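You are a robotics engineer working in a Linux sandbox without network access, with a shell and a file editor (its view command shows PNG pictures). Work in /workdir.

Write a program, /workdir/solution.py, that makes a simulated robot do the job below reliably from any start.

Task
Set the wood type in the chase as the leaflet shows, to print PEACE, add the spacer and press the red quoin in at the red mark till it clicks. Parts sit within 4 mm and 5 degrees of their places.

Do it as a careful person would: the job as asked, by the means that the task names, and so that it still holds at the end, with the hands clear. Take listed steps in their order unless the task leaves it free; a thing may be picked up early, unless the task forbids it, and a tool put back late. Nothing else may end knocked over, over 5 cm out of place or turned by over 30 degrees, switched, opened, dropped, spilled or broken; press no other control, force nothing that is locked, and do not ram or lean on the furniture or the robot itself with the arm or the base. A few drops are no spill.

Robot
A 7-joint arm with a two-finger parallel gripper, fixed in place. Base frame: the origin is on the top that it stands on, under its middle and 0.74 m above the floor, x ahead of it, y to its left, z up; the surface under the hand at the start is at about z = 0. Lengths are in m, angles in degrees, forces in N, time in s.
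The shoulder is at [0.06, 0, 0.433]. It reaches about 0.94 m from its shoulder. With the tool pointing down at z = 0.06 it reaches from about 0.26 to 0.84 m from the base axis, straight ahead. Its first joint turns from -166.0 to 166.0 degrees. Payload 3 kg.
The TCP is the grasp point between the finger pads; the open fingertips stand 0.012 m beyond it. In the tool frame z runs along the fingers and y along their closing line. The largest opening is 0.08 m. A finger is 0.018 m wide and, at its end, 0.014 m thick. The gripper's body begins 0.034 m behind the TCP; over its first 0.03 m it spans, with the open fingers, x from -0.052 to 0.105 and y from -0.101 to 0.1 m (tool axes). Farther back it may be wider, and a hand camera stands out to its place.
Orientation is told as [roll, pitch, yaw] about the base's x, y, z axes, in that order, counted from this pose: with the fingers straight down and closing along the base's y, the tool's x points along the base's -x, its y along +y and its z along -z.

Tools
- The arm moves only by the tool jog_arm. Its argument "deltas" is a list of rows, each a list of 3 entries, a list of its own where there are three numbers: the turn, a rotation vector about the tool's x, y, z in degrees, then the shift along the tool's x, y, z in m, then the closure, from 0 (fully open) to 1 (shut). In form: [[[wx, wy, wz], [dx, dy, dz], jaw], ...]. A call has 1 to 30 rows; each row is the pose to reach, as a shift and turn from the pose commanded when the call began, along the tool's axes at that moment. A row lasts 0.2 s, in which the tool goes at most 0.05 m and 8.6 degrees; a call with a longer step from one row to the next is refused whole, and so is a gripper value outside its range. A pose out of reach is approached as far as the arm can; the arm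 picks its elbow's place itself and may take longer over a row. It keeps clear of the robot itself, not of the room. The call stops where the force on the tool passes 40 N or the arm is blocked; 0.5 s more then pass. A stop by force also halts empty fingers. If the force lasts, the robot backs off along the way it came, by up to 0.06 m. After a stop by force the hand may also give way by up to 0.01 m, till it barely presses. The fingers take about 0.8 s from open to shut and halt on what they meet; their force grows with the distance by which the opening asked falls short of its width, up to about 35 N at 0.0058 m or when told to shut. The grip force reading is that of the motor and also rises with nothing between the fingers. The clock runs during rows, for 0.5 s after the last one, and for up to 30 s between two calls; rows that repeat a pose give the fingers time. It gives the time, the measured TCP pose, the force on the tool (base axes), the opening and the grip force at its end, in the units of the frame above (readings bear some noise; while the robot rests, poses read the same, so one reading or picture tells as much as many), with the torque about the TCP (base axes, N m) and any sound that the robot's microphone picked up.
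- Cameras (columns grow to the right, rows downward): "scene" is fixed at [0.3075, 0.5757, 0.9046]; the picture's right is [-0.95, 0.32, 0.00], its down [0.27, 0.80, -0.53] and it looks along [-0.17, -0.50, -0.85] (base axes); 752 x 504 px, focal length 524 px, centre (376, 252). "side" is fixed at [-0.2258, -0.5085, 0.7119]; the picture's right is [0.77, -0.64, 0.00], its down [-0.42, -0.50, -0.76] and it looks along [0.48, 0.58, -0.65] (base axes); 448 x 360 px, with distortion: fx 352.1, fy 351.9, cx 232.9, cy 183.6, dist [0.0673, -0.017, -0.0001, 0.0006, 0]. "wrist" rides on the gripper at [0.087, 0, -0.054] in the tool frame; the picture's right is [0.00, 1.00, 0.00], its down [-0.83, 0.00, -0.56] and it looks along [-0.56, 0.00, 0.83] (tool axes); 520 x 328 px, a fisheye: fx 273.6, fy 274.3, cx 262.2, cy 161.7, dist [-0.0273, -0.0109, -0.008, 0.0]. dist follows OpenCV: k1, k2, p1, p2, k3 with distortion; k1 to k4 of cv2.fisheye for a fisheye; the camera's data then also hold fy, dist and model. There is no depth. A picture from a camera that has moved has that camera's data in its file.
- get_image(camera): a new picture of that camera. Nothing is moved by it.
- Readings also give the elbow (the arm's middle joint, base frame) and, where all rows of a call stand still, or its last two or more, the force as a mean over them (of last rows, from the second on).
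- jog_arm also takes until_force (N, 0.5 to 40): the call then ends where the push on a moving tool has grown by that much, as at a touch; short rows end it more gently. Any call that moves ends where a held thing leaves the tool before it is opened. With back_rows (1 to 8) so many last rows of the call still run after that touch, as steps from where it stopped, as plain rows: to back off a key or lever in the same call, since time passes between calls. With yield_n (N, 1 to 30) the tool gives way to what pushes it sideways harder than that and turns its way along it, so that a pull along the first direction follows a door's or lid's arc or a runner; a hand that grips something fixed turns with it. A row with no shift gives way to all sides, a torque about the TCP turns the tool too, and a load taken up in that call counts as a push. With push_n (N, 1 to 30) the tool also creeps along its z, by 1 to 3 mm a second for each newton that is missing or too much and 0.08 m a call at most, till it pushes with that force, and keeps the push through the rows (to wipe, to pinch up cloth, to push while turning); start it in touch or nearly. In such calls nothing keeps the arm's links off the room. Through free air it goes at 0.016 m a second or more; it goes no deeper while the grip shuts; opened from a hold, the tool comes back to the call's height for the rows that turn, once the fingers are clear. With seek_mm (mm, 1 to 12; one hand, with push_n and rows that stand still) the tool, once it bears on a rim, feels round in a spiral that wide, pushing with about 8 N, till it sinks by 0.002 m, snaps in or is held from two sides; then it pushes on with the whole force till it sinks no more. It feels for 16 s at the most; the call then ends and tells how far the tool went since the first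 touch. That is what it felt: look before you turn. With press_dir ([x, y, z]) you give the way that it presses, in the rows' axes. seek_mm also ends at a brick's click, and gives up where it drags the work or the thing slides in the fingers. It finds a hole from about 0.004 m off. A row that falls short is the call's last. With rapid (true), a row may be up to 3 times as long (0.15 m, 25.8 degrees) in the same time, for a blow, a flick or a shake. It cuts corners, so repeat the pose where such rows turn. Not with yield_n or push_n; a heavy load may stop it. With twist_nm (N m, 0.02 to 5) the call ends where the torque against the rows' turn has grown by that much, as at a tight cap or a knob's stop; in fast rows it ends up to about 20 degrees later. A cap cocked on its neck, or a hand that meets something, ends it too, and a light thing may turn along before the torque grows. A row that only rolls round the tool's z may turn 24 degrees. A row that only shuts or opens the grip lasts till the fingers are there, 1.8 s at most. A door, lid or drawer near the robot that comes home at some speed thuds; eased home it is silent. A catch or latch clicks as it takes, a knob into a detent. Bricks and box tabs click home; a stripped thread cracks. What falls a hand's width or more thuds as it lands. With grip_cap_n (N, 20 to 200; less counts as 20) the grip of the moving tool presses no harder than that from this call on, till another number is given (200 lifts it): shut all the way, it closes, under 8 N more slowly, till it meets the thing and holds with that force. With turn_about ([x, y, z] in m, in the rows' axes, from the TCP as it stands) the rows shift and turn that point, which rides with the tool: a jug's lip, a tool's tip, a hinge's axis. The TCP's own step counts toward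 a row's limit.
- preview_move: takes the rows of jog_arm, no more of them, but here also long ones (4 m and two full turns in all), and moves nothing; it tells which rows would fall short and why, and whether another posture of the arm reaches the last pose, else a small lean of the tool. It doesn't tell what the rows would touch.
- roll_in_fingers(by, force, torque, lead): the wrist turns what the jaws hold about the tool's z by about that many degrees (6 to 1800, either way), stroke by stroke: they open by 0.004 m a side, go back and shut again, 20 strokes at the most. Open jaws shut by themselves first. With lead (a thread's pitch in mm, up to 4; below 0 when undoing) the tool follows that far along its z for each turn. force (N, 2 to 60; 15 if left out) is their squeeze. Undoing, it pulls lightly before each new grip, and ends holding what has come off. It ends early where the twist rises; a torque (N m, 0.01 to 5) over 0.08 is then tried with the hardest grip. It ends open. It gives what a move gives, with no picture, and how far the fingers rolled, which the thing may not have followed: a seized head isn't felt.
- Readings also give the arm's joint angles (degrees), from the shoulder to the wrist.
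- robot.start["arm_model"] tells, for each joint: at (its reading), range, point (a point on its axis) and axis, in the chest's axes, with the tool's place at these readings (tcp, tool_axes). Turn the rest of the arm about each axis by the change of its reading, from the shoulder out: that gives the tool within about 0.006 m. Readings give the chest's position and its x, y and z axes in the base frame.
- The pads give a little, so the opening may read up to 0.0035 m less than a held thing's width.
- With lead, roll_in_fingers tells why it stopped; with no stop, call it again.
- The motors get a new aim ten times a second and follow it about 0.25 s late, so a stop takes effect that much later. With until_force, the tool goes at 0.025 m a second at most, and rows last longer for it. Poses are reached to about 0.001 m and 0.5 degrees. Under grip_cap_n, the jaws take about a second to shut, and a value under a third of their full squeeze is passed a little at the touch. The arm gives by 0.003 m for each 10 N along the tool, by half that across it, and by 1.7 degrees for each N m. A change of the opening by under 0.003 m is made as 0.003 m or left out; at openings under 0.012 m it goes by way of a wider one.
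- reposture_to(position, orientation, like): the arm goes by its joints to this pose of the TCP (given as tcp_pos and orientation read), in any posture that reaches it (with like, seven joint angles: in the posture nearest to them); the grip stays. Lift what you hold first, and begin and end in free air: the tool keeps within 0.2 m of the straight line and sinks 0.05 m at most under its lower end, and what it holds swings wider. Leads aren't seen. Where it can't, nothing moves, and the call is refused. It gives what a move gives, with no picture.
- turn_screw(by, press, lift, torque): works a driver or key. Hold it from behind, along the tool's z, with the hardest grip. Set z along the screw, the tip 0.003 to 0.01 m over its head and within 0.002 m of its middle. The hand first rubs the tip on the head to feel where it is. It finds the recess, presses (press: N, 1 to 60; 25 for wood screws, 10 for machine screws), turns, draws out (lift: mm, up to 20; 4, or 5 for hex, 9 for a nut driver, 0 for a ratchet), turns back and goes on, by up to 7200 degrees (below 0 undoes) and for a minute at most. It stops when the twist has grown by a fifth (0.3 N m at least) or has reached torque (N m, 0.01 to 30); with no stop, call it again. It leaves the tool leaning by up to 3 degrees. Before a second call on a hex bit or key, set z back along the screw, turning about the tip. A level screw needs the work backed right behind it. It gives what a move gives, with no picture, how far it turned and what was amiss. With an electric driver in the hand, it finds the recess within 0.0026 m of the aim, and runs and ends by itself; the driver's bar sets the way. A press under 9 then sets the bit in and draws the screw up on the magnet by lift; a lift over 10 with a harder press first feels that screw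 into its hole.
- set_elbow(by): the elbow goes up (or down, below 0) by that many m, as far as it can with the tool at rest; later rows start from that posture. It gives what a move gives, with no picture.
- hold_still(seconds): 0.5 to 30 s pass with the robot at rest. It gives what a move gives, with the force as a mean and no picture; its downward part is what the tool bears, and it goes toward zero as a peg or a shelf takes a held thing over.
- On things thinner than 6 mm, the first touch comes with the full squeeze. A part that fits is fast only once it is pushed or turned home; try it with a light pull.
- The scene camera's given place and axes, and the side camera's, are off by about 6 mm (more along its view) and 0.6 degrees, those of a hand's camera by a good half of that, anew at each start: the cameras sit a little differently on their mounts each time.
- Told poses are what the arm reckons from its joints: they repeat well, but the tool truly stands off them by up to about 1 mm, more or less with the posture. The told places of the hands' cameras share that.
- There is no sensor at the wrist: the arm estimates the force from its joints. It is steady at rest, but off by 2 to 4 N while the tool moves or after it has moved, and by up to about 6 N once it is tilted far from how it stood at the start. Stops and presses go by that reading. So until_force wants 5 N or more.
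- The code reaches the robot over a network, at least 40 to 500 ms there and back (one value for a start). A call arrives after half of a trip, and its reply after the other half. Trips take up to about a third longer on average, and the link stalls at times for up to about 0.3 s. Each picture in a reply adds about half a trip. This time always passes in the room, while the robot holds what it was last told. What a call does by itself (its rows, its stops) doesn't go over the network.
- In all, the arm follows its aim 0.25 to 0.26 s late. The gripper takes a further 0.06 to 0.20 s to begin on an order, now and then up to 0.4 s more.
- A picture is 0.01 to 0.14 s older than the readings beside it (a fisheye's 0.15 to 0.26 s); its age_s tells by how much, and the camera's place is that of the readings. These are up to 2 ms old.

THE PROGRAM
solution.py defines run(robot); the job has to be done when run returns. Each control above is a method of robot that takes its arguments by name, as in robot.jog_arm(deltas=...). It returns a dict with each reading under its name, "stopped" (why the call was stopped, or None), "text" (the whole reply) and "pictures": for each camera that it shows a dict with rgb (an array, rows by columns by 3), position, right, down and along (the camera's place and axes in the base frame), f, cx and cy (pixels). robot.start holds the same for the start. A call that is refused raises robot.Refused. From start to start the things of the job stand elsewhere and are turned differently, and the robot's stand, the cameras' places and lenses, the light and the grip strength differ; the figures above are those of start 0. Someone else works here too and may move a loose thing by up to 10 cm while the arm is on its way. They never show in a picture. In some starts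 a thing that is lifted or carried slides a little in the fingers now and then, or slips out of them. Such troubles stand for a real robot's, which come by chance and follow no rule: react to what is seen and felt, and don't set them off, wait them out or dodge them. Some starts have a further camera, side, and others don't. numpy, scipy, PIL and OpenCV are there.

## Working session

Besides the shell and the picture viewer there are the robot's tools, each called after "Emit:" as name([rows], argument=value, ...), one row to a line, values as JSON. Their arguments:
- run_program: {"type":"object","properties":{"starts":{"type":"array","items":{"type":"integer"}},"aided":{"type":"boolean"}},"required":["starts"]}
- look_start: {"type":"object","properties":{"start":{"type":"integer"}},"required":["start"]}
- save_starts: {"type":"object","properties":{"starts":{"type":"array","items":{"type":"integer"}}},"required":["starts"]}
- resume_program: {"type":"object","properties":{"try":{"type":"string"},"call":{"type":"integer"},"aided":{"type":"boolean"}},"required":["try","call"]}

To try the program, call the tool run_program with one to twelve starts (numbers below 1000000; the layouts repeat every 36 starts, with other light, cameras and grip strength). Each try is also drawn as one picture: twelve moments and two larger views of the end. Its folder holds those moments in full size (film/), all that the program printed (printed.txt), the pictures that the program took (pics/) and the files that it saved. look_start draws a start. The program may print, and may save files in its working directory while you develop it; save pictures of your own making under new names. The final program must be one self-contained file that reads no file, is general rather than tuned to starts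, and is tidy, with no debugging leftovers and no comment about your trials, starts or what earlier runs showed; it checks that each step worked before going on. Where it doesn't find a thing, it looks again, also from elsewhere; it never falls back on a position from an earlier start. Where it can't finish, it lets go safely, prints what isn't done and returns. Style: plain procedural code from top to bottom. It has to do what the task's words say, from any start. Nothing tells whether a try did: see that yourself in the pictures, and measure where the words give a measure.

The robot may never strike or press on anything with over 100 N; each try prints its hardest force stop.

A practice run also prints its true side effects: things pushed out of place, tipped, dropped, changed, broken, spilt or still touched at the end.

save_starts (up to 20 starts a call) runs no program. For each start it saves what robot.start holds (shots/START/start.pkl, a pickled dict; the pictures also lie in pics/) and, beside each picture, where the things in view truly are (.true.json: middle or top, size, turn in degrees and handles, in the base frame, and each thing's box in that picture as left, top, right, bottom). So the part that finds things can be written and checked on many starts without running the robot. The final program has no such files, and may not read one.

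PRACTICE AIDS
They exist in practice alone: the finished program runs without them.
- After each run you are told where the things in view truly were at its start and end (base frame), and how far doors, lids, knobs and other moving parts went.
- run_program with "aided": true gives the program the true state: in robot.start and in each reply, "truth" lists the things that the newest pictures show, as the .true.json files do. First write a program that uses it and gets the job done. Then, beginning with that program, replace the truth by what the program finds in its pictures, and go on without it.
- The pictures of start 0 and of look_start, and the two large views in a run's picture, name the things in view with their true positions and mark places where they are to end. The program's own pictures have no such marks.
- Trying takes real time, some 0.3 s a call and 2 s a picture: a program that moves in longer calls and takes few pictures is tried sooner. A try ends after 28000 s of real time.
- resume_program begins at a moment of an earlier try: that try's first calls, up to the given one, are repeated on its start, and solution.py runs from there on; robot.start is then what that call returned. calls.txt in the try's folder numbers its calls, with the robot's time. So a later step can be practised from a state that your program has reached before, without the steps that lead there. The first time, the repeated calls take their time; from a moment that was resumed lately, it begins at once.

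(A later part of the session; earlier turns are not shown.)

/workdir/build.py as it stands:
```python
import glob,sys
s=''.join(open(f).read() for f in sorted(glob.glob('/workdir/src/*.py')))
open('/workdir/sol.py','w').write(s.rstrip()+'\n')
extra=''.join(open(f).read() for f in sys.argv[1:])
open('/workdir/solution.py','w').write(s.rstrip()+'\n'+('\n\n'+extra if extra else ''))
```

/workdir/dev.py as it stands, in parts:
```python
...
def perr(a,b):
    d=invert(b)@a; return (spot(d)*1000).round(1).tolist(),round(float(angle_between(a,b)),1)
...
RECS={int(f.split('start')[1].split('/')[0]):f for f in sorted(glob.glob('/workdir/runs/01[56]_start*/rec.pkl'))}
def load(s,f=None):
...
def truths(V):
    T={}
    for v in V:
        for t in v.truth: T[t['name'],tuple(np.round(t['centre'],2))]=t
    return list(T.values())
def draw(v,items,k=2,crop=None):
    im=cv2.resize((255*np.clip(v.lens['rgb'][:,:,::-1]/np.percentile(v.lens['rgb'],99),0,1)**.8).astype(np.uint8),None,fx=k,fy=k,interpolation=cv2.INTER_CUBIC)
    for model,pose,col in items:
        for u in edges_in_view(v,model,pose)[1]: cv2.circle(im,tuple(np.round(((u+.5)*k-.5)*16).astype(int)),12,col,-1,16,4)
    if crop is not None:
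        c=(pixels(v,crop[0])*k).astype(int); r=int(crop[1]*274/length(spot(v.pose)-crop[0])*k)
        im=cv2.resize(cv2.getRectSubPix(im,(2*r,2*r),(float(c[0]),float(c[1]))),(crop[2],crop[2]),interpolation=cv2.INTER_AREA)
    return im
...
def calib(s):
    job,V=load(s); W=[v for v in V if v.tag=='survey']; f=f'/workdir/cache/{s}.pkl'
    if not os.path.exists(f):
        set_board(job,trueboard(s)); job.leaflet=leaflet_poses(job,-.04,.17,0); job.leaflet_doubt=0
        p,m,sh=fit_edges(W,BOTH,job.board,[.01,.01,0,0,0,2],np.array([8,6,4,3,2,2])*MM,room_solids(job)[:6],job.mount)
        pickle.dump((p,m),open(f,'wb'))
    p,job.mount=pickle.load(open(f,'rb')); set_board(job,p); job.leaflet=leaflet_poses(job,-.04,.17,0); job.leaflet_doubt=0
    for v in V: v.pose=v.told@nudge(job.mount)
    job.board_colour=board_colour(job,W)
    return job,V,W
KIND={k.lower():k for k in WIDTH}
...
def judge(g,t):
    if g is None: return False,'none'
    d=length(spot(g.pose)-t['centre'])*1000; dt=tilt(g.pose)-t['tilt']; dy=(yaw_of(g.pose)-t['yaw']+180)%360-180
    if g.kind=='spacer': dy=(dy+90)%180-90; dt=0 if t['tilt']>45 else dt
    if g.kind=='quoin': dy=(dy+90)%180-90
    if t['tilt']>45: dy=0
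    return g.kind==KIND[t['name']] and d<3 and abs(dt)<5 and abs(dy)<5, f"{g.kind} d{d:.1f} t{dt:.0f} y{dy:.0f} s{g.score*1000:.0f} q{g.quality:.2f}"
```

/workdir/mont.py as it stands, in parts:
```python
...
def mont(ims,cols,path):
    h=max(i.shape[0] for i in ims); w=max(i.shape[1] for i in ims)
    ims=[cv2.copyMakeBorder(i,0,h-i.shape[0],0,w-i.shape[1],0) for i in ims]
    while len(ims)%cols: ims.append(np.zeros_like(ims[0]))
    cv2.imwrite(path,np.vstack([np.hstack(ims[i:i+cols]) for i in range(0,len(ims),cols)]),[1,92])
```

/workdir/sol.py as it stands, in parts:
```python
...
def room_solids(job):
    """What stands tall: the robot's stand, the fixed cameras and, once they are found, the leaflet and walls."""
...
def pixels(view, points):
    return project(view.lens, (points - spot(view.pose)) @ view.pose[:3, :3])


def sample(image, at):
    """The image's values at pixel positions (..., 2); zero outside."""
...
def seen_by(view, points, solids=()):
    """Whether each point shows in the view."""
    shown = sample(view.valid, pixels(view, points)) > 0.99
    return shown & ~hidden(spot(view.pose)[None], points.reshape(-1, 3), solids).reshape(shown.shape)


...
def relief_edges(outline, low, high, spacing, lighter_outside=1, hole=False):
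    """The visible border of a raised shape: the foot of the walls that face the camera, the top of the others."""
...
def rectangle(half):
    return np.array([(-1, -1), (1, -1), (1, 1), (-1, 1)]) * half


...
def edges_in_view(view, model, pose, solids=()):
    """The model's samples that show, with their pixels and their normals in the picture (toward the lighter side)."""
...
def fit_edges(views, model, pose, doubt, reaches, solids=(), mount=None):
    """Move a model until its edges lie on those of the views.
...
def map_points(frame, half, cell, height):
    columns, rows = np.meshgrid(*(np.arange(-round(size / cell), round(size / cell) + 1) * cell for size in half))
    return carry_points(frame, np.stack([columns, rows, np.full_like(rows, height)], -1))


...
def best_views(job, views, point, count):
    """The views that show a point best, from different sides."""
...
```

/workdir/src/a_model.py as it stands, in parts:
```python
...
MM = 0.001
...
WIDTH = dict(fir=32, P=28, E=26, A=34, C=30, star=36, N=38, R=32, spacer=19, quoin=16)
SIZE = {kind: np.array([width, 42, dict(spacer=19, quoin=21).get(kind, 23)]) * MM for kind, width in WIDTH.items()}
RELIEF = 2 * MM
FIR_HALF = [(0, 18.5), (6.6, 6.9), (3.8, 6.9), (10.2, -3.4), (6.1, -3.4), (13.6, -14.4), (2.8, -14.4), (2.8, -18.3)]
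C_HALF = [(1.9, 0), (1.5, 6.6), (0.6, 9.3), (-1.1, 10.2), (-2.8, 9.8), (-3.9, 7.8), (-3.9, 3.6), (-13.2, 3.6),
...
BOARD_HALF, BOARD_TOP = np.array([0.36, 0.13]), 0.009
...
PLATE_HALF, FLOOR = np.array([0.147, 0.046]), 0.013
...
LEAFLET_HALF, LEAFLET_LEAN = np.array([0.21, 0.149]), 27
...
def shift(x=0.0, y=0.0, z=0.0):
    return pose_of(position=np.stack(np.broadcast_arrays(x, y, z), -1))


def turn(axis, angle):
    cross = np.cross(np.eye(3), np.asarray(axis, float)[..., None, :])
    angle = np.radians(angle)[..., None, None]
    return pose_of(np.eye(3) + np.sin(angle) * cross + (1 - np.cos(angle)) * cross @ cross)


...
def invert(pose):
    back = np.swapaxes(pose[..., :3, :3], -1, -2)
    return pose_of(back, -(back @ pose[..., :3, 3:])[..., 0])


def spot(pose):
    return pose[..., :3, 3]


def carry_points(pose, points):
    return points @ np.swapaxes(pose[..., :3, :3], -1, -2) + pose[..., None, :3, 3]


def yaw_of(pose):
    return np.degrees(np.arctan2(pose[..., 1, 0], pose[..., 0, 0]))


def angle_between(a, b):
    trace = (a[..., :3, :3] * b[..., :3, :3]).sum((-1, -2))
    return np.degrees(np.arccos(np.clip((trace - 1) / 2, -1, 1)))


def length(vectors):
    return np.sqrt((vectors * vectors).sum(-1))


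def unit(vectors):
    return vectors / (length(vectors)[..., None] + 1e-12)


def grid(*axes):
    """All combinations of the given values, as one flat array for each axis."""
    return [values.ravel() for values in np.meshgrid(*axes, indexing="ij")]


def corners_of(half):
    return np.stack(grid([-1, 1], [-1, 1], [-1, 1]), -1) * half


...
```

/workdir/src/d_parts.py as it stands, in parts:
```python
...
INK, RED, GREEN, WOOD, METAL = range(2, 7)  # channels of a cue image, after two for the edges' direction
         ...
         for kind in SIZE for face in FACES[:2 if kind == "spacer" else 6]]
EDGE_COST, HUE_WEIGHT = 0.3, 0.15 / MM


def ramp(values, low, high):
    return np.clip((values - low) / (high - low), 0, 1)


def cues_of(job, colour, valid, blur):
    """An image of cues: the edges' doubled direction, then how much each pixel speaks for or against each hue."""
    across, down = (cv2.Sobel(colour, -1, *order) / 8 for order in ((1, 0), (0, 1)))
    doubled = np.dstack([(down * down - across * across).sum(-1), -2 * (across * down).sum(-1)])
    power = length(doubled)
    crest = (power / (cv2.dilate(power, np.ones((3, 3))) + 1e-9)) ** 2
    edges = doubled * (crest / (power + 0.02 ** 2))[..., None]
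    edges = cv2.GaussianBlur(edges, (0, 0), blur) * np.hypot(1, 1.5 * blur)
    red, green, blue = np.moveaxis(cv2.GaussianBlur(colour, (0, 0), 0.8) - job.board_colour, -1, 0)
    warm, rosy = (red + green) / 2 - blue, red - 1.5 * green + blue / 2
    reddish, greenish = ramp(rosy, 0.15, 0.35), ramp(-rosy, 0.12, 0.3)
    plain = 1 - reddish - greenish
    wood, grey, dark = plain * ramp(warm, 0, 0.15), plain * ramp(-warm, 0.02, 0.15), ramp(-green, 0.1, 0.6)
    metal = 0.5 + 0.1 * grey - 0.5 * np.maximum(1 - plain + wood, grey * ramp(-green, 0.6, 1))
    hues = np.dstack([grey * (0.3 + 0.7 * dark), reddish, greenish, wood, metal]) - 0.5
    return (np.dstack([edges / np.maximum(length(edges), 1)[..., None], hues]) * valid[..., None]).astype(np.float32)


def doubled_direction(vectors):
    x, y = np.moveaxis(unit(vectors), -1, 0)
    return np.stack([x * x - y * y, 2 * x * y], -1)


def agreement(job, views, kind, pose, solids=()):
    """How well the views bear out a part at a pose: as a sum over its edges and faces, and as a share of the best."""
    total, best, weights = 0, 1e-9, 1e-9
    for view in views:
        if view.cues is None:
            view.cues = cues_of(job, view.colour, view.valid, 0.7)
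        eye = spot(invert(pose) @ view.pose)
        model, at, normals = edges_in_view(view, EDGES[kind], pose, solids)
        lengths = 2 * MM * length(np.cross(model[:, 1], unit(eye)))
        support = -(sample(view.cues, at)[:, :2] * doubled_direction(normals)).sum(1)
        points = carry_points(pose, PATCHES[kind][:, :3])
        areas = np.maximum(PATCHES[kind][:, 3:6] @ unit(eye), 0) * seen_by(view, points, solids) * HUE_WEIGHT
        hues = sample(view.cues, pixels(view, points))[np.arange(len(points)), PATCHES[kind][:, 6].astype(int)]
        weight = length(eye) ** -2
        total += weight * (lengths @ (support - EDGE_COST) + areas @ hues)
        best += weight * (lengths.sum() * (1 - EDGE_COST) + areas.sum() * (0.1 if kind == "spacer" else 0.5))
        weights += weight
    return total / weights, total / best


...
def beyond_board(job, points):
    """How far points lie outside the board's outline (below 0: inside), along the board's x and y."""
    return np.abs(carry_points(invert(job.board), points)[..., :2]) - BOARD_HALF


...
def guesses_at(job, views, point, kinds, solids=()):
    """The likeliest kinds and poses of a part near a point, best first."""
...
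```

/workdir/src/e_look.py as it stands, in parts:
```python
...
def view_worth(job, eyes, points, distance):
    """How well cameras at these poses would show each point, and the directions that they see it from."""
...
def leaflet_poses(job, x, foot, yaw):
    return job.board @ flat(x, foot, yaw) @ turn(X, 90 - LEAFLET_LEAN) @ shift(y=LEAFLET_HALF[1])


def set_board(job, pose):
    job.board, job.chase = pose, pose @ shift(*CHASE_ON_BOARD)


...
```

View /workdir/v/a.jpg

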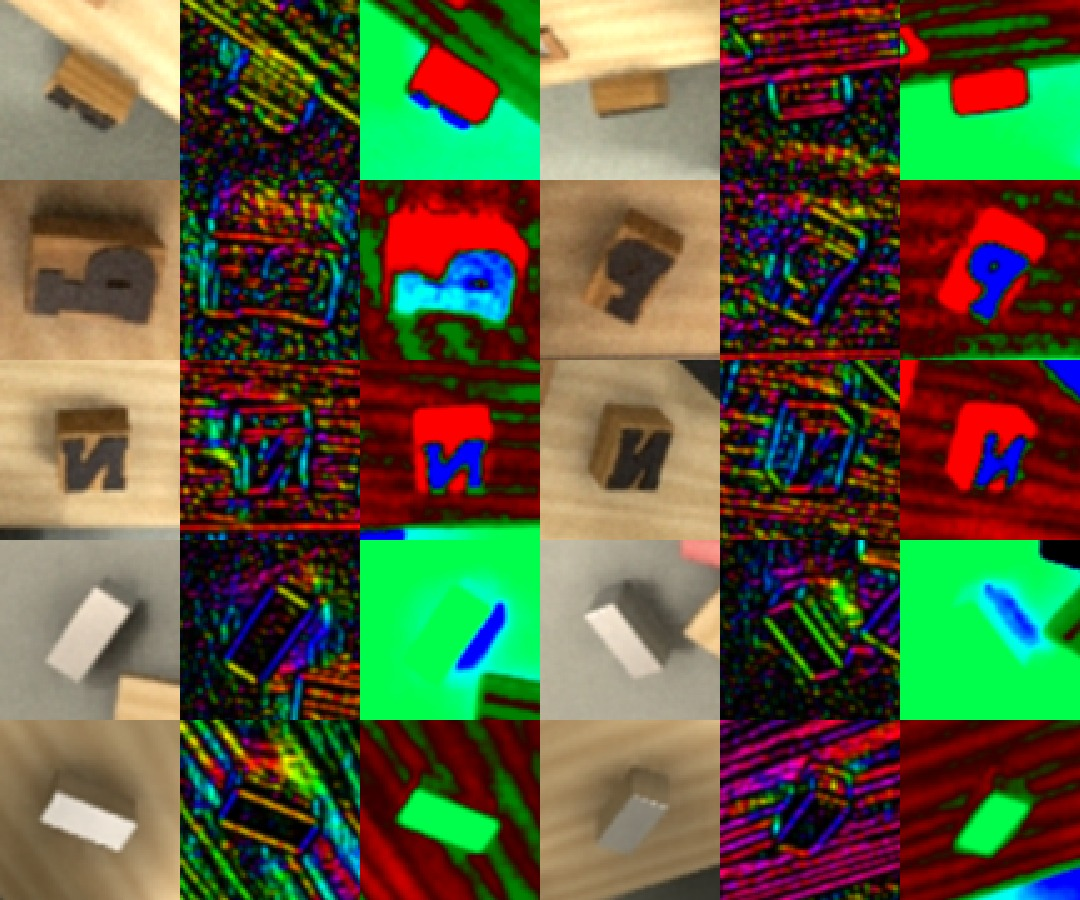

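```bash
cd /workdir && python3 - <<'E'
s=open('/workdir/src/d_parts.py').read()
s=s.replace('''    power = length(doubled)
    crest = (power / (cv2.dilate(power, np.ones((3, 3))) + 1e-9)) ** 2
    edges = doubled * (crest / (power + 0.02 ** 2))[..., None]
''','''    slope = np.sqrt(length(doubled)) + 1e-6
    crest = ramp(slope / cv2.dilate(slope, np.ones((3, 3))), PA, PB)
    edges = unit(doubled) * (crest * ramp(np.log(slope), np.log(PC), np.log(PD)))[..., None]
''')
s=s.replace("plain * ramp(warm, 0, 0.15)","plain * ramp(warm, PE, PE + 0.14)")
s=s.replace("EDGE_COST, HUE_WEIGHT = 0.3, 0.15 / MM","EDGE_COST, HUE_WEIGHT = 0.3, 0.15 / MM\nPA,PB,PC,PD,PE=.5,.9,.015,.08,.03")
open('/workdir/src/d_parts.py','w').write(s)
E
python3 build.py; cat > t1.py <<'E'
import os; os.environ['OMP_NUM_THREADS']=os.environ['OPENBLAS_NUM_THREADS']='1'
from dev import *; from multiprocessing import Pool; cv2.setNumThreads(0)
def one(s):
    rng=np.random.default_rng(s); job,V,W=calib(s); out=[]
    for t in truths(W):
        if t['name'] not in KIND: continue
        pt=np.r_[t['centre'][:2]+rng.uniform(-.007,.007,2),.02]; vs=best_views(job,W,pt,NV)
        G=guesses_at(job,vs,pt,list(SIZE),room_solids(job))
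        ok,txt=judge(G[0] if G else None,t)
        rival=[g for g in G if g.kind!=G[0].kind or angle_between(g.pose,G[0].pose)>20 and g.kind not in('spacer','quoin','N')]
        out.append((s,ok,t['name'],t['tilt'],txt,judge(rival[0],t)[1] if rival else '',G[0].quality if G else 0,rival[0].score/G[0].score if rival else 0))
    return out
NV=4
for cfg in sys.argv[1:]:
    exec(cfg,sol.__dict__); NV=sol.__dict__.get('NV',4)
    with Pool(2) as p: R=sum(p.map(one,sorted(RECS),1),[])
    print(cfg,'bad',sum(not r[1] for r in R),len(R),'q',np.percentile([r[6] for r in R if r[1]],[0,10,50]).round(2),'spacer q',np.percentile([r[6] for r in R if r[2]=='spacer'],[0,50]).round(2),'ratio',np.percentile([r[7] for r in R if r[1] and r[3]<45],[50,90,100]).round(2))
    for r in R:
        if not r[1]: print('   ',*r[:6])
E
python3 t1.py "pass" "HUE_WEIGHT=300" "HUE_WEIGHT=150;EDGE_COST=.2;PC=.02;PD=.12"
```

```text
pass bad 4 165 q [0.17 0.37 0.43] spacer q [0.17 0.43] ratio [0.62 0.8  0.88]
    5 False quoin 101 quoin d3.4 t-29 y0 s146 q0.72 
    13 False p 90 E d1.1 t0 y0 s167 q0.72 E d1.1 t0 y0 s167 q0.72
    25 False c 27 P d1.0 t-2 y178 s100 q0.35 P d2.0 t129 y178 s85 q0.39
    28 False quoin 79 quoin d1.6 t28 y0 s139 q0.67 
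HUE_WEIGHT=300 bad 4 165 q [0.23 0.38 0.45] spacer q [0.23 0.45] ratio [0.66 0.83 0.9 ]
    5 False quoin 101 quoin d3.4 t-29 y0 s216 q0.79 
    13 False p 90 E d1.1 t0 y0 s257 q0.78 E d1.1 t0 y0 s257 q0.78
    25 False c 27 P d1.0 t-2 y178 s149 q0.41 P d2.0 t128 y-2 s126 q0.41
    28 False quoin 79 quoin d1.6 t28 y0 s208 q0.74 
HUE_WEIGHT=150;EDGE_COST=.2;PC=.02;PD=.12 bad 3 165 q [0.22 0.42 0.47] spacer q [0.22 0.46] ratio [0.69 0.84 0.95]
    5 False quoin 101 quoin d3.4 t-29 y0 s164 q0.74 
    13 False p 90 E d1.1 t0 y0 s185 q0.74 E d1.1 t0 y0 s185 q0.74
    28 False quoin 79 quoin d1.6 t28 y0 s158 q0.69 
```

```bash
cd /workdir && python3 - <<'E'
s=open('/workdir/src/d_parts.py').read()
s=s.replace("EDGE_COST, HUE_WEIGHT = 0.3, 0.15 / MM\nPA,PB,PC,PD,PE=.5,.9,.015,.08,.03","EDGE_COST, HUE_WEIGHT = 0.25, 0.15 / MM")
s=s.replace("PA, PB","0.5, 0.9").replace("np.log(PC), np.log(PD)","np.log(0.018), np.log(0.11)").replace("PE, PE + 0.14","0.03, 0.17")
s=s.replace('''        if view.cues is None:
            view.cues = cues_of(job, view.colour, view.valid, 0.7)
''','').replace("sample(view.cues,","sample(view_cues(job, view),")
s=s.replace('''def doubled_direction''','''def view_cues(job, view):
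    if view.cues is None:
        view.cues = cues_of(job, view.colour, view.valid, 0.7)
    return view.cues


def doubled_direction''')
open('/workdir/src/d_parts.py','w').write(s)
E
cat >> src/e_look.py <<'E'
def sightings(job, views):
    """Points where the views show something that may be a part, the most striking first."""
    cell = 4 * MM
    points = map_points(job.board, BOARD_HALF + [0.16, 0.16], cell, 0.018)
    flat_points = points.reshape(-1, 3)
    off_chase = (np.abs(carry_points(invert(job.chase), flat_points)[:, :2]) - PLATE_HALF).max(1)
    striking, weights = 0, 0.02
    for view in views:
        eye = spot(view.pose)
        beyond = beyond_board(job, eye + (flat_points - eye) * (eye[2] - 0.005) / (eye[2] - 0.018)).max(1)
        cues = view_cues(job, view)
        edges = sample(cv2.GaussianBlur(length(cues[..., :2]), (0, 0), 2), pixels(view, flat_points))
        cues = sample(cues, pixels(view, flat_points))
        plain = np.maximum(cues[:, INK] * 2, np.where(beyond < -6 * MM, cues[:, METAL] * 10, 0))
        plain = np.maximum(plain * (beyond < 0), np.minimum(edges * 3, 1) * (beyond > 10 * MM)) * (off_chase > 0.012)
        weight = view_worth(job, view.pose[None], flat_points, 0.28)[0][0] * seen_by(view, flat_points)
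        striking = striking + weight * np.maximum(2 * cues[:, RED:METAL].max(1), plain).clip(0)
        weights = weights + weight
    striking = cv2.GaussianBlur((striking / weights).reshape(points.shape[:2]), (0, 0), 2.2)
    peaks = (striking == cv2.dilate(striking, np.ones((9, 9)))) & (striking > 0.08)
    job.dbg = striking
    return points[peaks][np.argsort(-striking[peaks])]


def find_leaflet(job, views):
    """Place the leaflet's face where its outline meets the most edges. Returns the pose and the share that fits."""
    model = relief_edges(rectangle(LEAFLET_HALF), 0, 0, 0.02, lighter_outside=0)
    x, foot, yaw = grid(np.arange(-0.2, 0.15, 0.006), np.arange(0.15, 0.25, 0.004), np.arange(-7, 7.1, 1.5))
    poses, score = leaflet_poses(job, x, foot, yaw), 0
    outline = edges_in_view(views[0], model, poses[len(poses) // 2])[0]
    for view in views:
        edges = cues_of(job, view.colour, view.valid, 2.5)[..., :2]
        at, ahead = (pixels(view, carry_points(poses, model[::2, 0] + step * model[::2, 1])) for step in (0, 1e-4))
        score = score + (sample(np.ascontiguousarray(edges), at) * doubled_direction(ahead - at)).sum((1, 2))
    return poses[score.argmax()]


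E
python3 build.py; cat > t0.py <<'E'
from dev import *
ims=[]
for s in sorted(RECS):
    job,V,W=calib(s); t=time.time()
    T=truths(W); lf=[t for t in T if t['name']=='leaflet']
    if lf:
        c=invert(job.board)@shift(*lf[0]['centre'][:2])@turn(Z,lf[0]['yaw'])@shift(0,-.0965); job.leaflet=leaflet_poses(job,c[0,3],c[1,3],yaw_of(c))
    P=sightings(job,W); im=cv2.cvtColor((np.clip(job.dbg,0,1)**.7*255).astype(np.uint8),8); im=cv2.resize(im,None,fx=1.5,fy=1.5)
    px=lambda p:tuple(((carry_points(invert(job.board),np.array([p]))[0,:2]+BOARD_HALF+.16)/.004*1.5).astype(int))
    for p in P: cv2.circle(im,px(p),2,(0,0,255),-1)
    out=[]
    for t_ in T:
        if t_['name'] in KIND:
            cv2.circle(im,px(t_['centre']),7,(0,255,0),1); d=length(P[:,:2]-t_['centre'][:2])
            if d.min()>.011 or t_['name']=='spacer': out.append((t_['name'],int(d.min()*1000),int(d.argmin())))
    print(s,len(P),out,round(time.time()-t,1)); ims.append(im)
mont(ims[:12],4,'v/a.jpg')
E
python3 t0.py
```

```text
0 94 [('spacer', 5, 26), ('c', 11, 24), ('a', 13, 18), ('n', 13, 16)] 0.6
1 69 [('spacer', 1, 26), ('c', 18, 1), ('e', 18, 15), ('n', 14, 22), ('r', 14, 23)] 0.6
2 38 [('spacer', 24, 19), ('star', 11, 0), ('e', 12, 15), ('p', 21, 2), ('n', 11, 13)] 0.5
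3 39 [('spacer', 12, 20), ('a', 13, 3), ('e', 16, 9), ('p', 11, 0), ('fir', 11, 1)] 0.6
5 40 [('spacer', 13, 18), ('e', 12, 2), ('c', 13, 17), ('n', 12, 16)] 0.6
6 49 [('spacer', 17, 21), ('c', 18, 1)] 0.6
8 71 [('spacer', 3, 18), ('e', 12, 23), ('c', 52, 3), ('a', 27, 2), ('e', 23, 1), ('p', 21, 6), ('fir', 14, 0)] 0.6
10 34 [('spacer', 17, 17), ('e', 11, 15), ('c', 23, 4), ('n', 14, 13)] 0.6
13 66 [('spacer', 2, 18), ('c', 18, 10), ('a', 15, 3), ('e', 12, 11), ('fir', 11, 0)] 0.6
17 53 [('spacer', 17, 17), ('star', 11, 1), ('c', 49, 3), ('n', 11, 20)] 0.6
21 40 [('spacer', 7, 21), ('c', 14, 13), ('a', 19, 7), ('p', 17, 5), ('n', 12, 16)] 0.6
25 47 [('spacer', 13, 21), ('a', 21, 6), ('p', 11, 15), ('fir', 12, 2), ('n', 16, 11)] 0.6
27 49 [('spacer', 6, 20), ('fir', 15, 3)] 0.6
28 58 [('spacer', 21, 11), ('e', 14, 10)] 0.6
32 70 [('spacer', 5, 20), ('e', 12, 9), ('fir', 12, 1), ('n', 11, 13)] 0.6
```

View /workdir/v/a.jpg

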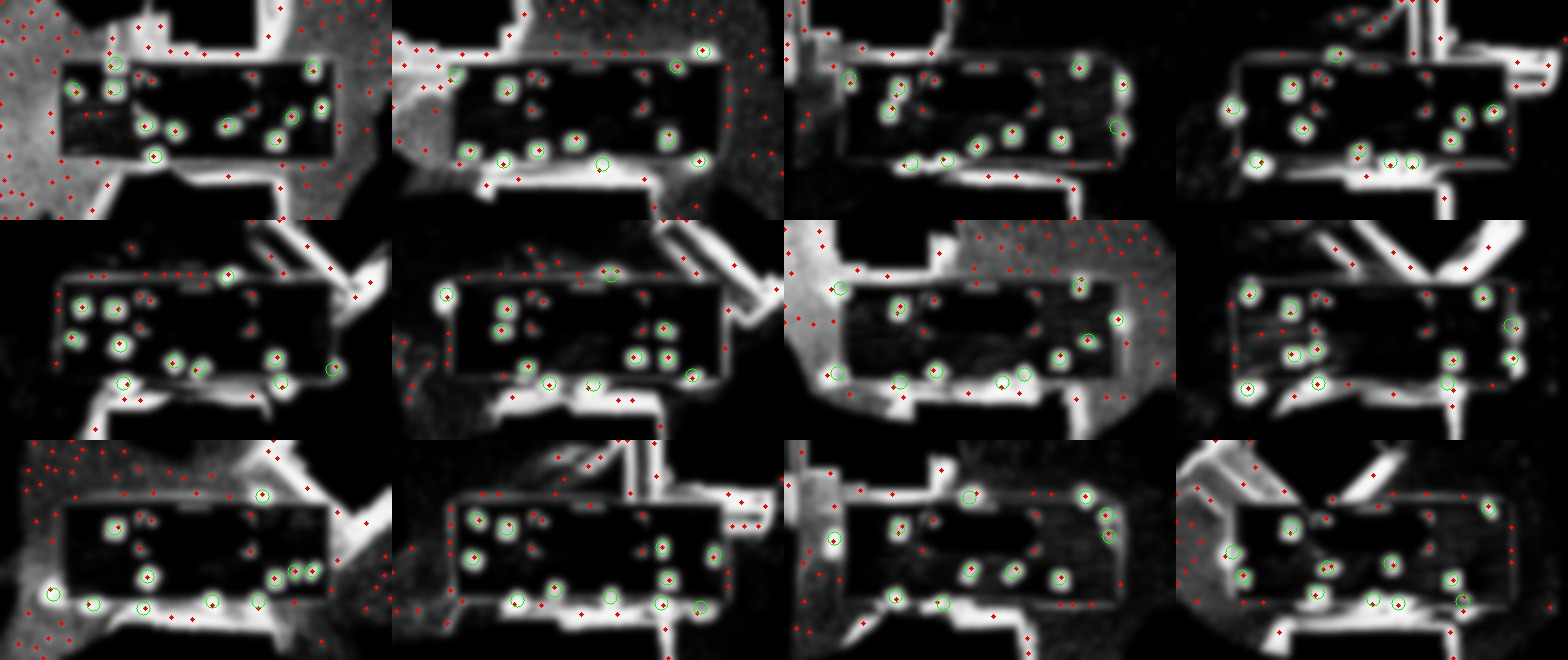

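```bash
cd /workdir && python3 - <<'E'
s=open('/workdir/src/e_look.py').read()
s=s[:s.index('def sightings')]
s+='''def cue_map(job, views, points, blur):
    """The cues at a map's points, averaged over the views that show them."""
    cues, weights = 0, 0.05
    for view in views:
        shown = seen_by(view, points)
        weight = view_worth(job, view.pose[None], points.reshape(-1, 3), 0.28)[0].reshape(shown.shape) * shown
        cues = cues + cues_of(job, sample(view.colour, pixels(view, points)), shown, blur) * weight[..., None]
        weights = weights + weight
    return (cues / weights[..., None]).astype(np.float32)


def peaks_of(scores, points, least, count):
    peaks = (scores == cv2.dilate(scores, np.ones((15, 15)))) & (scores > least)
    return list(points[peaks][np.argsort(-scores[peaks])[:count]])


def sightings(job, views):
    """Points where the views show a blob of a part's hues, and points where they show an outline like the spacer's."""
    cell = 2 * MM
    points = map_points(job.board, BOARD_HALF + 0.15, cell, 0.022)
    cues = cue_map(job, views, points, 1)
    coloured = np.clip(2 * cues[..., RED:METAL].sum(-1) + 2, 0, 1) * (cues[..., RED:METAL].sum(-1) < -0.3)
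    coloured = ramp(cues[..., RED:METAL].max(-1), -0.1, 0.4).astype(np.float32)
    off_chase = (np.abs(carry_points(invert(job.chase), points)[..., :2]) - PLATE_HALF).max(-1) > 0.01
    inked = ramp(cues[..., INK], -0.3, 0.2) * cv2.dilate(coloured, np.ones((9, 9))) * off_chase
    blobs = peaks_of(cv2.GaussianBlur(np.clip(coloured + inked, 0, 1), (0, 0), 5), points, 0.15, 25)
    outline = relief_edges(rectangle(SIZE["spacer"][:2] / 2), 0, 0, cell)[::2]
    edges, scores = np.ascontiguousarray(cues[..., :2]), np.zeros(points.shape[:2], np.float32)
    for yaw in range(0, 180, 10):
        turned = outline @ turn(Z, yaw)[:3, :3].T
        sides = np.zeros((2,) + scores.shape, np.float32)
        for side, (point, along) in zip(np.abs(outline[:, 1, 0]) > 0.5, turned[:, :2]):
            moved = np.roll(edges, -np.rint(point[1::-1] / cell).astype(int), (0, 1))
            sides[int(side)] += moved @ doubled_direction(along[:2])
        scores = np.maximum(scores, np.sqrt(np.maximum(sides, 0).prod(0)))
    scores *= 1 - cv2.dilate(cv2.blur(coloured, (5, 5)), np.ones((3, 3)))
    job.dbg = scores / 10
    return blobs, peaks_of(scores, points, 0.5, 20)


def find_leaflet(job, views):
    """Place the leaflet's face where its outline meets the most edges. Returns the pose and the share that fits."""
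    model = relief_edges(rectangle(LEAFLET_HALF), 0, 0, 0.02, lighter_outside=0)
    x, foot, yaw = grid(np.arange(-0.2, 0.15, 0.007), np.arange(0.15, 0.25, 0.004), np.arange(-6, 6.1, 1.5))
    poses, score = leaflet_poses(job, x, foot, yaw), 0
    for view in views:
        edges = np.ascontiguousarray(cues_of(job, view.colour, view.valid, 2)[..., :2])
        at, ahead = (pixels(view, carry_points(poses, model[::2, 0] + step * model[::2, 1])) for step in (0, 1e-4))
        score = score + (sample(edges, at) * doubled_direction(ahead - at)).sum((1, 2))
    doubt = [6 * MM, 4 * MM, 4 * MM, 0.5, 1, 1]
    return fit_edges(views, model, poses[score.argmax()], doubt, np.array([6, 4, 3]) * MM, room_solids(job)[:6])[::2]


'''
s=s.replace("    coloured = np.clip(2 * cues[..., RED:METAL].sum(-1) + 2, 0, 1) * (cues[..., RED:METAL].sum(-1) < -0.3)\n","")
open('/workdir/src/e_look.py','w').write(s)
E
python3 build.py; cat > t0.py <<'E'
from dev import *
ims=[];im2=[]
for s in sorted(RECS):
    job,V,W=calib(s); t=time.time()
    T=truths(W); lf=[t for t in T if t['name']=='leaflet']
    job.leaflet,sh=find_leaflet(job,W); e=None; tl=time.time()-t; t=time.time()
    if lf:
        c=invert(job.board)@shift(*lf[0]['centre'][:2])@turn(Z,lf[0]['yaw'])@shift(0,-.0965); e=perr(job.leaflet,leaflet_poses(job,c[0,3],c[1,3],yaw_of(c)))
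    v=max(W,key=lambda v:seen_by(v,carry_points(job.leaflet,corners_of(np.r_[LEAFLET_HALF,0])*[.8,.5,0]-[0,.07,0])).sum())
    im2.append(draw(v,[(relief_edges(rectangle(LEAFLET_HALF),0,0,.005,0),job.leaflet,(0,255,0))],1))
    P,Q=sightings(job,W); P=np.array(P);Q=np.array(Q)
    out=[]
    for t_ in T:
        if t_['name'] in KIND:
            d=length((Q if t_['name']=='spacer' else P)[:,:2]-t_['centre'][:2])
            if d.min()>.011 or t_['name']=='spacer': out.append((t_['name'],int(d.min()*1000),int(d.argmin())))
    print(s,e,round(sh,2),round(tl,1),len(P),len(Q),out,round(time.time()-t,1))
mont(im2[:6],3,'v/a.jpg')
E
python3 t0.py
```

```text
0 ([4.0, 3.7, -1.8], 0.7) 0.8 1.0 25 20 [('spacer', 3, 3), ('star', 14, 1), ('e', 15, 4), ('c', 18, 8), ('a', 15, 5), ('e', 13, 9), ('fir', 17, 3), ('r', 16, 6), ('n', 17, 2)] 1.7
1 ([1.5, 3.1, -0.6], 0.8) 0.88 1.0 25 20 [('spacer', 1, 7), ('c', 12, 5), ('a', 13, 6), ('e', 16, 4), ('p', 15, 8), ('n', 17, 7), ('r', 12, 9)] 1.7
2 ([0.9, 3.7, -0.4], 0.6) 0.9 1.0 25 20 [('spacer', 158, 7), ('star', 15, 0), ('e', 119, 3), ('c', 11, 8), ('a', 16, 4), ('e', 18, 6), ('p', 12, 1), ('r', 12, 7), ('n', 21, 2)] 1.7
3 ([1.2, 5.5, 0.1], 0.4) 0.93 1.0 25 20 [('spacer', 1, 4), ('star', 11, 5), ('e', 15, 8), ('c', 11, 9), ('a', 12, 1), ('e', 13, 4), ('r', 16, 6), ('n', 18, 7)] 1.6
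5 ([-1.0, 4.0, -0.7], 0.7) 0.89 1.0 25 20 [('spacer', 19, 18), ('star', 12, 2), ('e', 12, 3), ('c', 13, 4), ('p', 14, 1), ('fir', 13, 6), ('n', 12, 7), ('r', 15, 9)] 1.6
6 ([0.6, 3.4, -0.4], 0.6) 0.97 0.9 25 20 [('spacer', 4, 1), ('a', 12, 1), ('fir', 13, 3), ('n', 57, 7), ('r', 72, 3)] 1.6
8 ([-0.2, 4.6, -0.5], 0.4) 0.87 1.0 25 20 [('spacer', 2, 8), ('star', 12, 3), ('e', 14, 8), ('a', 12, 6), ('e', 15, 4), ('n', 20, 5), ('r', 12, 9)] 1.6
10 ([-0.1, 2.3, -2.0], 0.6) 0.81 1.0 25 20 [('spacer', 1, 0), ('star', 17, 3), ('e', 16, 8), ('c', 16, 6), ('a', 14, 5), ('p', 15, 9), ('n', 18, 7), ('r', 18, 10)] 1.6
13 ([0.2, 2.5, 0.2], 0.4) 0.93 1.0 25 20 [('spacer', 4, 2), ('star', 12, 6), ('c', 11, 7), ('a', 17, 4), ('r', 15, 8), ('n', 17, 9)] 1.6
17 ([0.1, 3.2, -2.1], 0.9) 0.81 0.9 25 20 [('spacer', 3, 0), ('e', 17, 9), ('c', 14, 7), ('e', 14, 8), ('p', 11, 4), ('r', 15, 5), ('n', 16, 6)] 1.6
21 ([1.0, 5.2, 0.5], 0.3) 0.92 1.0 25 20 [('spacer', 1, 2), ('star', 11, 2), ('e', 14, 9), ('c', 15, 8), ('a', 13, 5), ('p', 15, 1), ('fir', 18, 7), ('r', 14, 6), ('n', 21, 4)] 1.8
25 ([1.0, 3.6, -2.8], 0.4) 0.86 1.0 25 20 [('spacer', 1, 0), ('star', 17, 4), ('e', 13, 9), ('c', 11, 0), ('a', 11, 7), ('e', 12, 8), ('p', 13, 6), ('fir', 16, 5), ('r', 13, 3), ('n', 18, 2)] 1.6
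27 ([1.2, 3.2, 1.0], 0.3) 0.9 0.9 25 20 [('spacer', 3, 0), ('c', 11, 9), ('n', 11, 8), ('r', 14, 5)] 1.6
28 ([0.1, 3.8, -0.7], 0.5) 0.94 0.9 25 20 [('spacer', 2, 0), ('star', 11, 2), ('e', 13, 6), ('e', 53, 7), ('p', 13, 8), ('fir', 12, 5), ('n', 16, 7), ('r', 12, 4)] 1.5
32 ([-1.2, 3.5, 0.6], 0.3) 0.95 0.9 25 20 [('spacer', 4, 6), ('star', 13, 2), ('e', 13, 6), ('c', 14, 8), ('a', 11, 7), ('p', 11, 4), ('r', 15, 5), ('n', 16, 9)] 1.5
```

View /workdir/v/a.jpg

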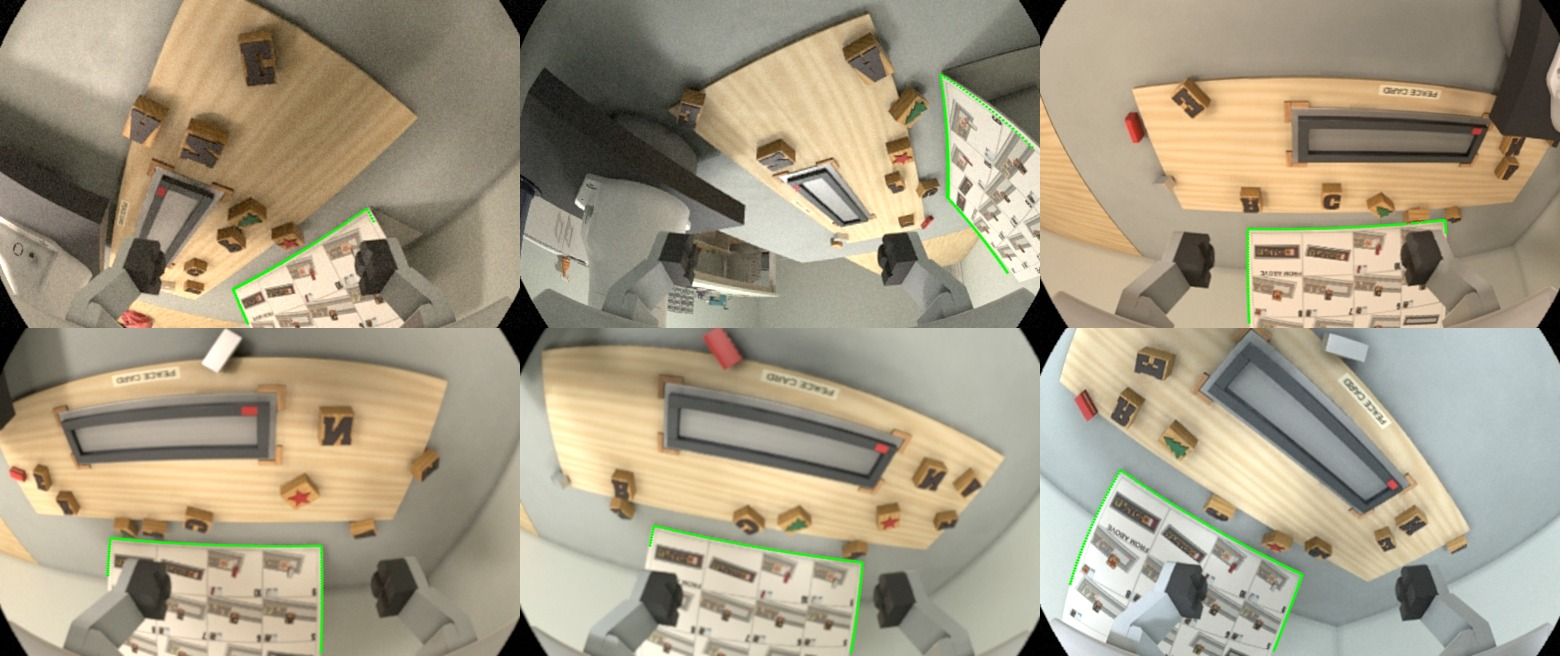

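```bash
cd /workdir && python3 - <<'E'
s=open('/workdir/src/e_look.py').read()
s=s.replace("    cues, weights = 0, 0.05\n","    cues, weights = np.r_[0, 0, [-0.5] * 5] * 0.03, 0.03\n")
s=s.replace('''    inked = ramp(cues[..., INK], -0.3, 0.2) * cv2.dilate(coloured, np.ones((9, 9))) * off_chase
    blobs = peaks_of(cv2.GaussianBlur(np.clip(coloured + inked, 0, 1), (0, 0), 5), points, 0.15, 25)
''','''    dark = ramp(cues[..., INK], -0.3, 0) * off_chase
    nearby = np.maximum(cv2.dilate(coloured, np.ones((15, 15))), beyond_board(job, points).max(-1) < -0.01)
    filled = np.clip(ramp(cues[..., RED:METAL].max(-1), -0.35, 0.1) + dark * nearby, 0, 1)
    blobs = peaks_of(cv2.GaussianBlur(filled, (0, 0), 6), points, 0.3, 20)
''').replace("job.dbg = scores / 10","job.dbg = np.dstack([scores / 15,coloured,filled])")
open('/workdir/src/e_look.py','w').write(s)
s=open('/workdir/dev.py').read()
s=s.replace("        pickle.dump((p,m),open(f,'wb'))","        set_board(job,p); job.board_colour=np.zeros(3,np.float32); pickle.dump((p,m,find_leaflet(job,W)[0]),open(f,'wb'))")
s=s.replace("p,job.mount=pickle.load(open(f,'rb')); set_board(job,p); job.leaflet=leaflet_poses(job,-.04,.17,0); job.leaflet_doubt=0","p,job.mount,job.leaflet=pickle.load(open(f,'rb')); set_board(job,p); job.leaflet_doubt=0.004")
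open('/workdir/dev.py','w').write(s)
E
rm cache/*; python3 build.py; cat > t0.py <<'E'
from dev import *
ims=[]
for s in sorted(RECS):
    job,V,W=calib(s); t=time.time(); T=truths(W)
    P,Q=sightings(job,W); P=np.array(P);Q=np.array(Q); im=(np.clip(job.dbg,0,1)*255).astype(np.uint8).copy()
    px=lambda p:tuple(((carry_points(invert(job.board),np.array([p]))[0,:2]+BOARD_HALF+.15)/.002).astype(int))
    for p in P: cv2.circle(im,px(p),2,(0,0,0),-1)
    out=[]
    for t_ in T:
        if t_['name'] in KIND:
            d=length((Q if t_['name']=='spacer' else P)[:,:2]-t_['centre'][:2]); cv2.circle(im,px(t_['centre']),13,(255,255,255),1)
            if d.min()>.011 or t_['name']=='spacer': out.append((t_['name'],int(d.min()*1000),int(d.argmin())))
    print(s,len(P),len(Q),out); ims.append(im)
mont(ims[:6],3,'v/a.jpg')
E
python3 t0.py
```

```text
0 14 20 [('spacer', 3, 3), ('e', 11, 6), ('c', 12, 9), ('e', 11, 7)]
1 13 20 [('spacer', 1, 7), ('e', 16, 6)]
2 11 20 [('spacer', 158, 8), ('star', 13, 0), ('e', 16, 8)]
3 14 20 [('spacer', 1, 4)]
5 12 20 [('spacer', 19, 19)]
6 10 20 [('spacer', 4, 1)]
8 11 20 [('spacer', 2, 9), ('e', 16, 4)]
10 12 20 [('spacer', 1, 0), ('c', 16, 7), ('p', 48, 1), ('fir', 12, 0), ('n', 13, 3)]
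13 14 20 [('spacer', 4, 2), ('a', 14, 3), ('p', 14, 4)]
17 11 20 [('spacer', 3, 0)]
21 12 20 [('spacer', 1, 2), ('p', 15, 6)]
25 11 20 [('spacer', 1, 0)]
27 14 20 [('spacer', 3, 0), ('fir', 12, 0)]
28 10 20 [('spacer', 2, 0)]
32 11 20 [('spacer', 4, 6)]
```

View /workdir/v/a.jpg

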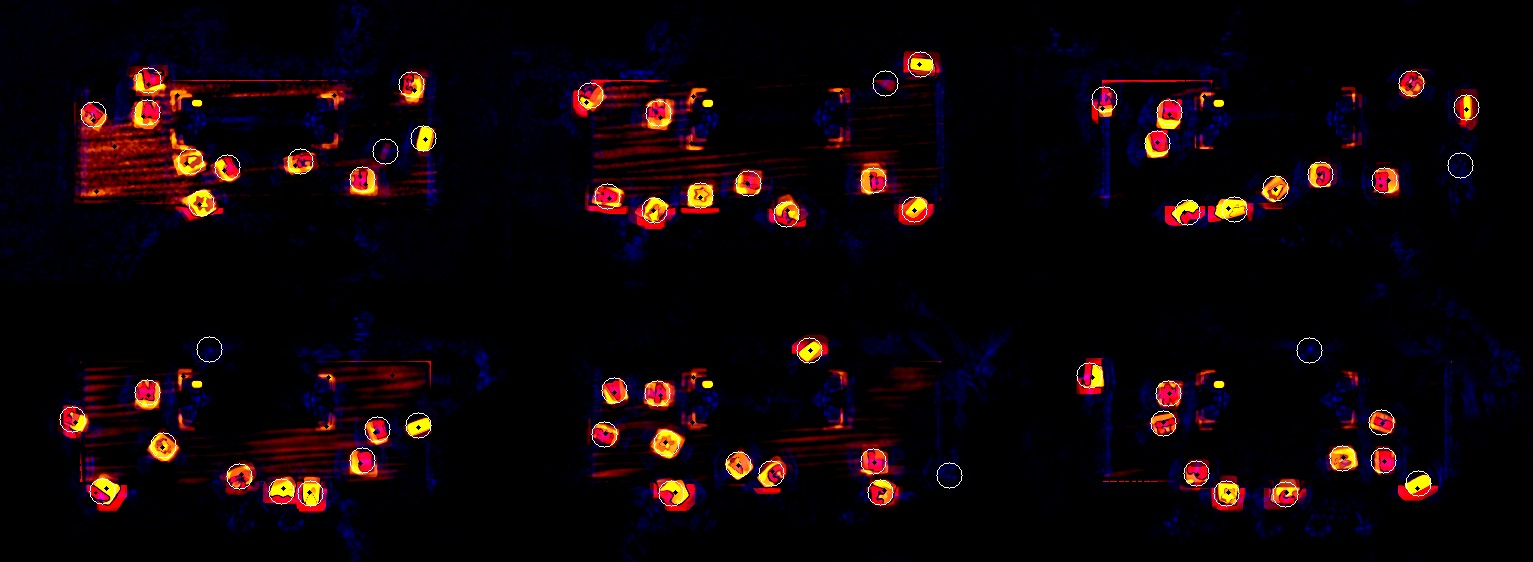

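```bash
cd /workdir && python3 - <<'E'
s=open('/workdir/src/e_look.py').read()
a=s.index('def cue_map'); b=s.index('def find_leaflet')
s=s[:a]+'''def blob_maps(job, views, points):
    """Two maps from all the views: how much each point has a part's hues, and how much it stands out pale."""
    total, weights = 0, 0.03
    for view in views:
        shown = seen_by(view, points, room_solids(job))
        colour = sample(view.colour, pixels(view, points))
        around = cv2.medianBlur(np.uint8(colour * 45), 25) / 45
        red, green, blue = np.moveaxis(cv2.blur(colour, (3, 3)) - around, -1, 0)
        pale = ramp(np.maximum(np.minimum(green, blue), blue - red + np.minimum(green, 0) / 4), 0.02, 0.2)
        hues = cues_of(job, colour, shown, 1)[..., INK:METAL] + 0.5
        weight = view_worth(job, view.pose[None], points.reshape(-1, 3), 0.28)[0].reshape(shown.shape) + 0.01
        weight *= cv2.erode(np.float32(shown), np.ones((3, 3)))
        total, weights = total + np.dstack([hues, pale]) * weight[..., None], weights + weight
    ink, *hues, pale = np.moveaxis(total / weights[..., None], -1, 0)
    off_chase = (np.abs(carry_points(invert(job.chase), points)[..., :2]) - PLATE_HALF).max(-1) > 0.008
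    coloured = np.max(hues, 0)
    amid = np.maximum(cv2.dilate(ramp(coloured, 0.4, 0.9), np.ones((11, 11))), beyond_board(job, points).max(-1) < -0.01)
    return np.minimum(ramp(coloured, 0.15, 0.6) + ramp(ink, 0.2, 0.5) * off_chase * amid, 1), pale * (1 - coloured)


def part_at(job, views, point, kinds):
    """The part that the views show at a point, with its best pose for each kind that it may be; None if none."""
    views = best_views(job, views, point, 4)
    others = [(part.pose, SIZE[part.kind] / 2, 0) for part in job.parts if length(spot(part.pose) - point) > 0.025]
    guesses = guesses_at(job, views, point, kinds, room_solids(job) + others) if views else []
    if guesses and length((spot(guesses[0].pose) - point)[:2]) > 0.01:
        guesses += guesses_at(job, views, spot(guesses[0].pose), kinds, room_solids(job) + others)
    guesses = sorted((guess for guess in guesses if guess.quality > 0.15), key=lambda guess: -guess.score)
    if not guesses:
        return None
    return SimpleNamespace(kind=guesses[0].kind, pose=guesses[0].pose, guesses=guesses, placed=False)


def find_parts(job, views):
    """Add the parts that the views show and that are not known yet."""
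    points = map_points(job.board, BOARD_HALF + 0.16, 3 * MM, 0.022)
    for blobs, kinds, least in zip(blob_maps(job, views, points), (COLOURED, ["spacer"]), (0.3, 0.06)):
        for _ in range(16):
            for part in job.parts:
                blobs[(np.abs(carry_points(invert(part.pose), points)) < SIZE[part.kind] / 2 + 8 * MM).all(-1)] = 0
            smooth = cv2.GaussianBlur(blobs, (0, 0), 3.5)
            if smooth.max() < least:
                break
            point = points.reshape(-1, 3)[smooth.argmax()]
            blobs[length(points - point) < 0.018] = 0
            part = part_at(job, views, point, kinds)
            if part and all(length(spot(part.pose) - spot(other.pose)) > 0.018 for other in job.parts):
                job.parts.append(part)


'''+s[b:]
open('/workdir/src/e_look.py','w').write(s)
s=open('/workdir/src/a_model.py').read()
s=s.replace("RELIEF = 2 * MM\n",'COLOURED = [kind for kind in WIDTH if kind != "spacer"]\nRELIEF = 2 * MM\n')
open('/workdir/src/a_model.py','w').write(s)
E
python3 build.py; cat > t2.py <<'E'
import os; os.environ['OMP_NUM_THREADS']=os.environ['OPENBLAS_NUM_THREADS']='1'
from dev import *; from multiprocessing import Pool; cv2.setNumThreads(0)
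def one(s):
    job,V,W=calib(s); t0=time.time(); find_parts(job,W); out=[]; used=set()
    for t in truths(W):
        if t['name'] not in KIND: continue
        i=int(np.argmin([length(spot(p.pose)-t['centre']) for p in job.parts])); p=job.parts[i]
        if length(spot(p.pose)-t['centre'])>.02: out.append(f"MISS {t['name']}"); continue
        used.add(i); ok,txt=judge(p.guesses[0],t)
        if not ok or t['name']=='spacer': out.append(f"{'' if ok else 'BAD '}{t['name']}:{txt}")
    for i,p in enumerate(job.parts):
        if i not in used: out.append(f"FP {p.kind} {(spot(invert(job.board)@p.pose)*1000).round().astype(int)} s{p.guesses[0].score*1000:.0f} q{p.guesses[0].quality:.2f}")
    return f"{s} {time.time()-t0:.0f}s "+'; '.join(out)
with Pool(2) as p: print('\n'.join(p.map(one,sorted(RECS),1)))
E
python3 t2.py
```

```text
0 20s spacer:spacer d1.1 t0 y1 s82 q0.48
1 33s spacer:spacer d1.4 t0 y-0 s67 q0.40
2 29s MISS spacer; FP spacer [-14 200   9] s7 q0.21
3 31s spacer:spacer d1.7 t-4 y-1 s61 q0.44
5 28s MISS spacer; BAD quoin:quoin d3.6 t-27 y0 s158 q0.71; FP spacer [-189  217   10] s12 q0.46
6 23s MISS spacer
8 29s spacer:spacer d1.5 t0 y-0 s71 q0.42
10 23s spacer:spacer d0.5 t1 y-1 s86 q0.53; FP spacer [-196  203   10] s11 q0.22
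13 26s spacer:spacer d1.0 t0 y0 s63 q0.38; BAD p:E d1.1 t0 y0 s176 q0.73
17 21s spacer:spacer d1.0 t0 y0 s56 q0.33; FP spacer [201 235   9] s22 q0.23
21 32s spacer:spacer d2.1 t0 y0 s74 q0.47
25 28s MISS spacer; BAD c:P d1.1 t-2 y178 s113 q0.39
27 20s spacer:spacer d0.9 t0 y-0 s67 q0.42
28 28s spacer:spacer d1.0 t0 y0 s90 q0.59; BAD quoin:quoin d1.6 t28 y0 s149 q0.68; FP spacer [-73 200  10] s9 q0.19; FP spacer [-154  203   10] s9 q0.27
32 23s spacer:spacer d0.5 t0 y0 s76 q0.45; FP spacer [-129  211   10] s6 q0.26
```

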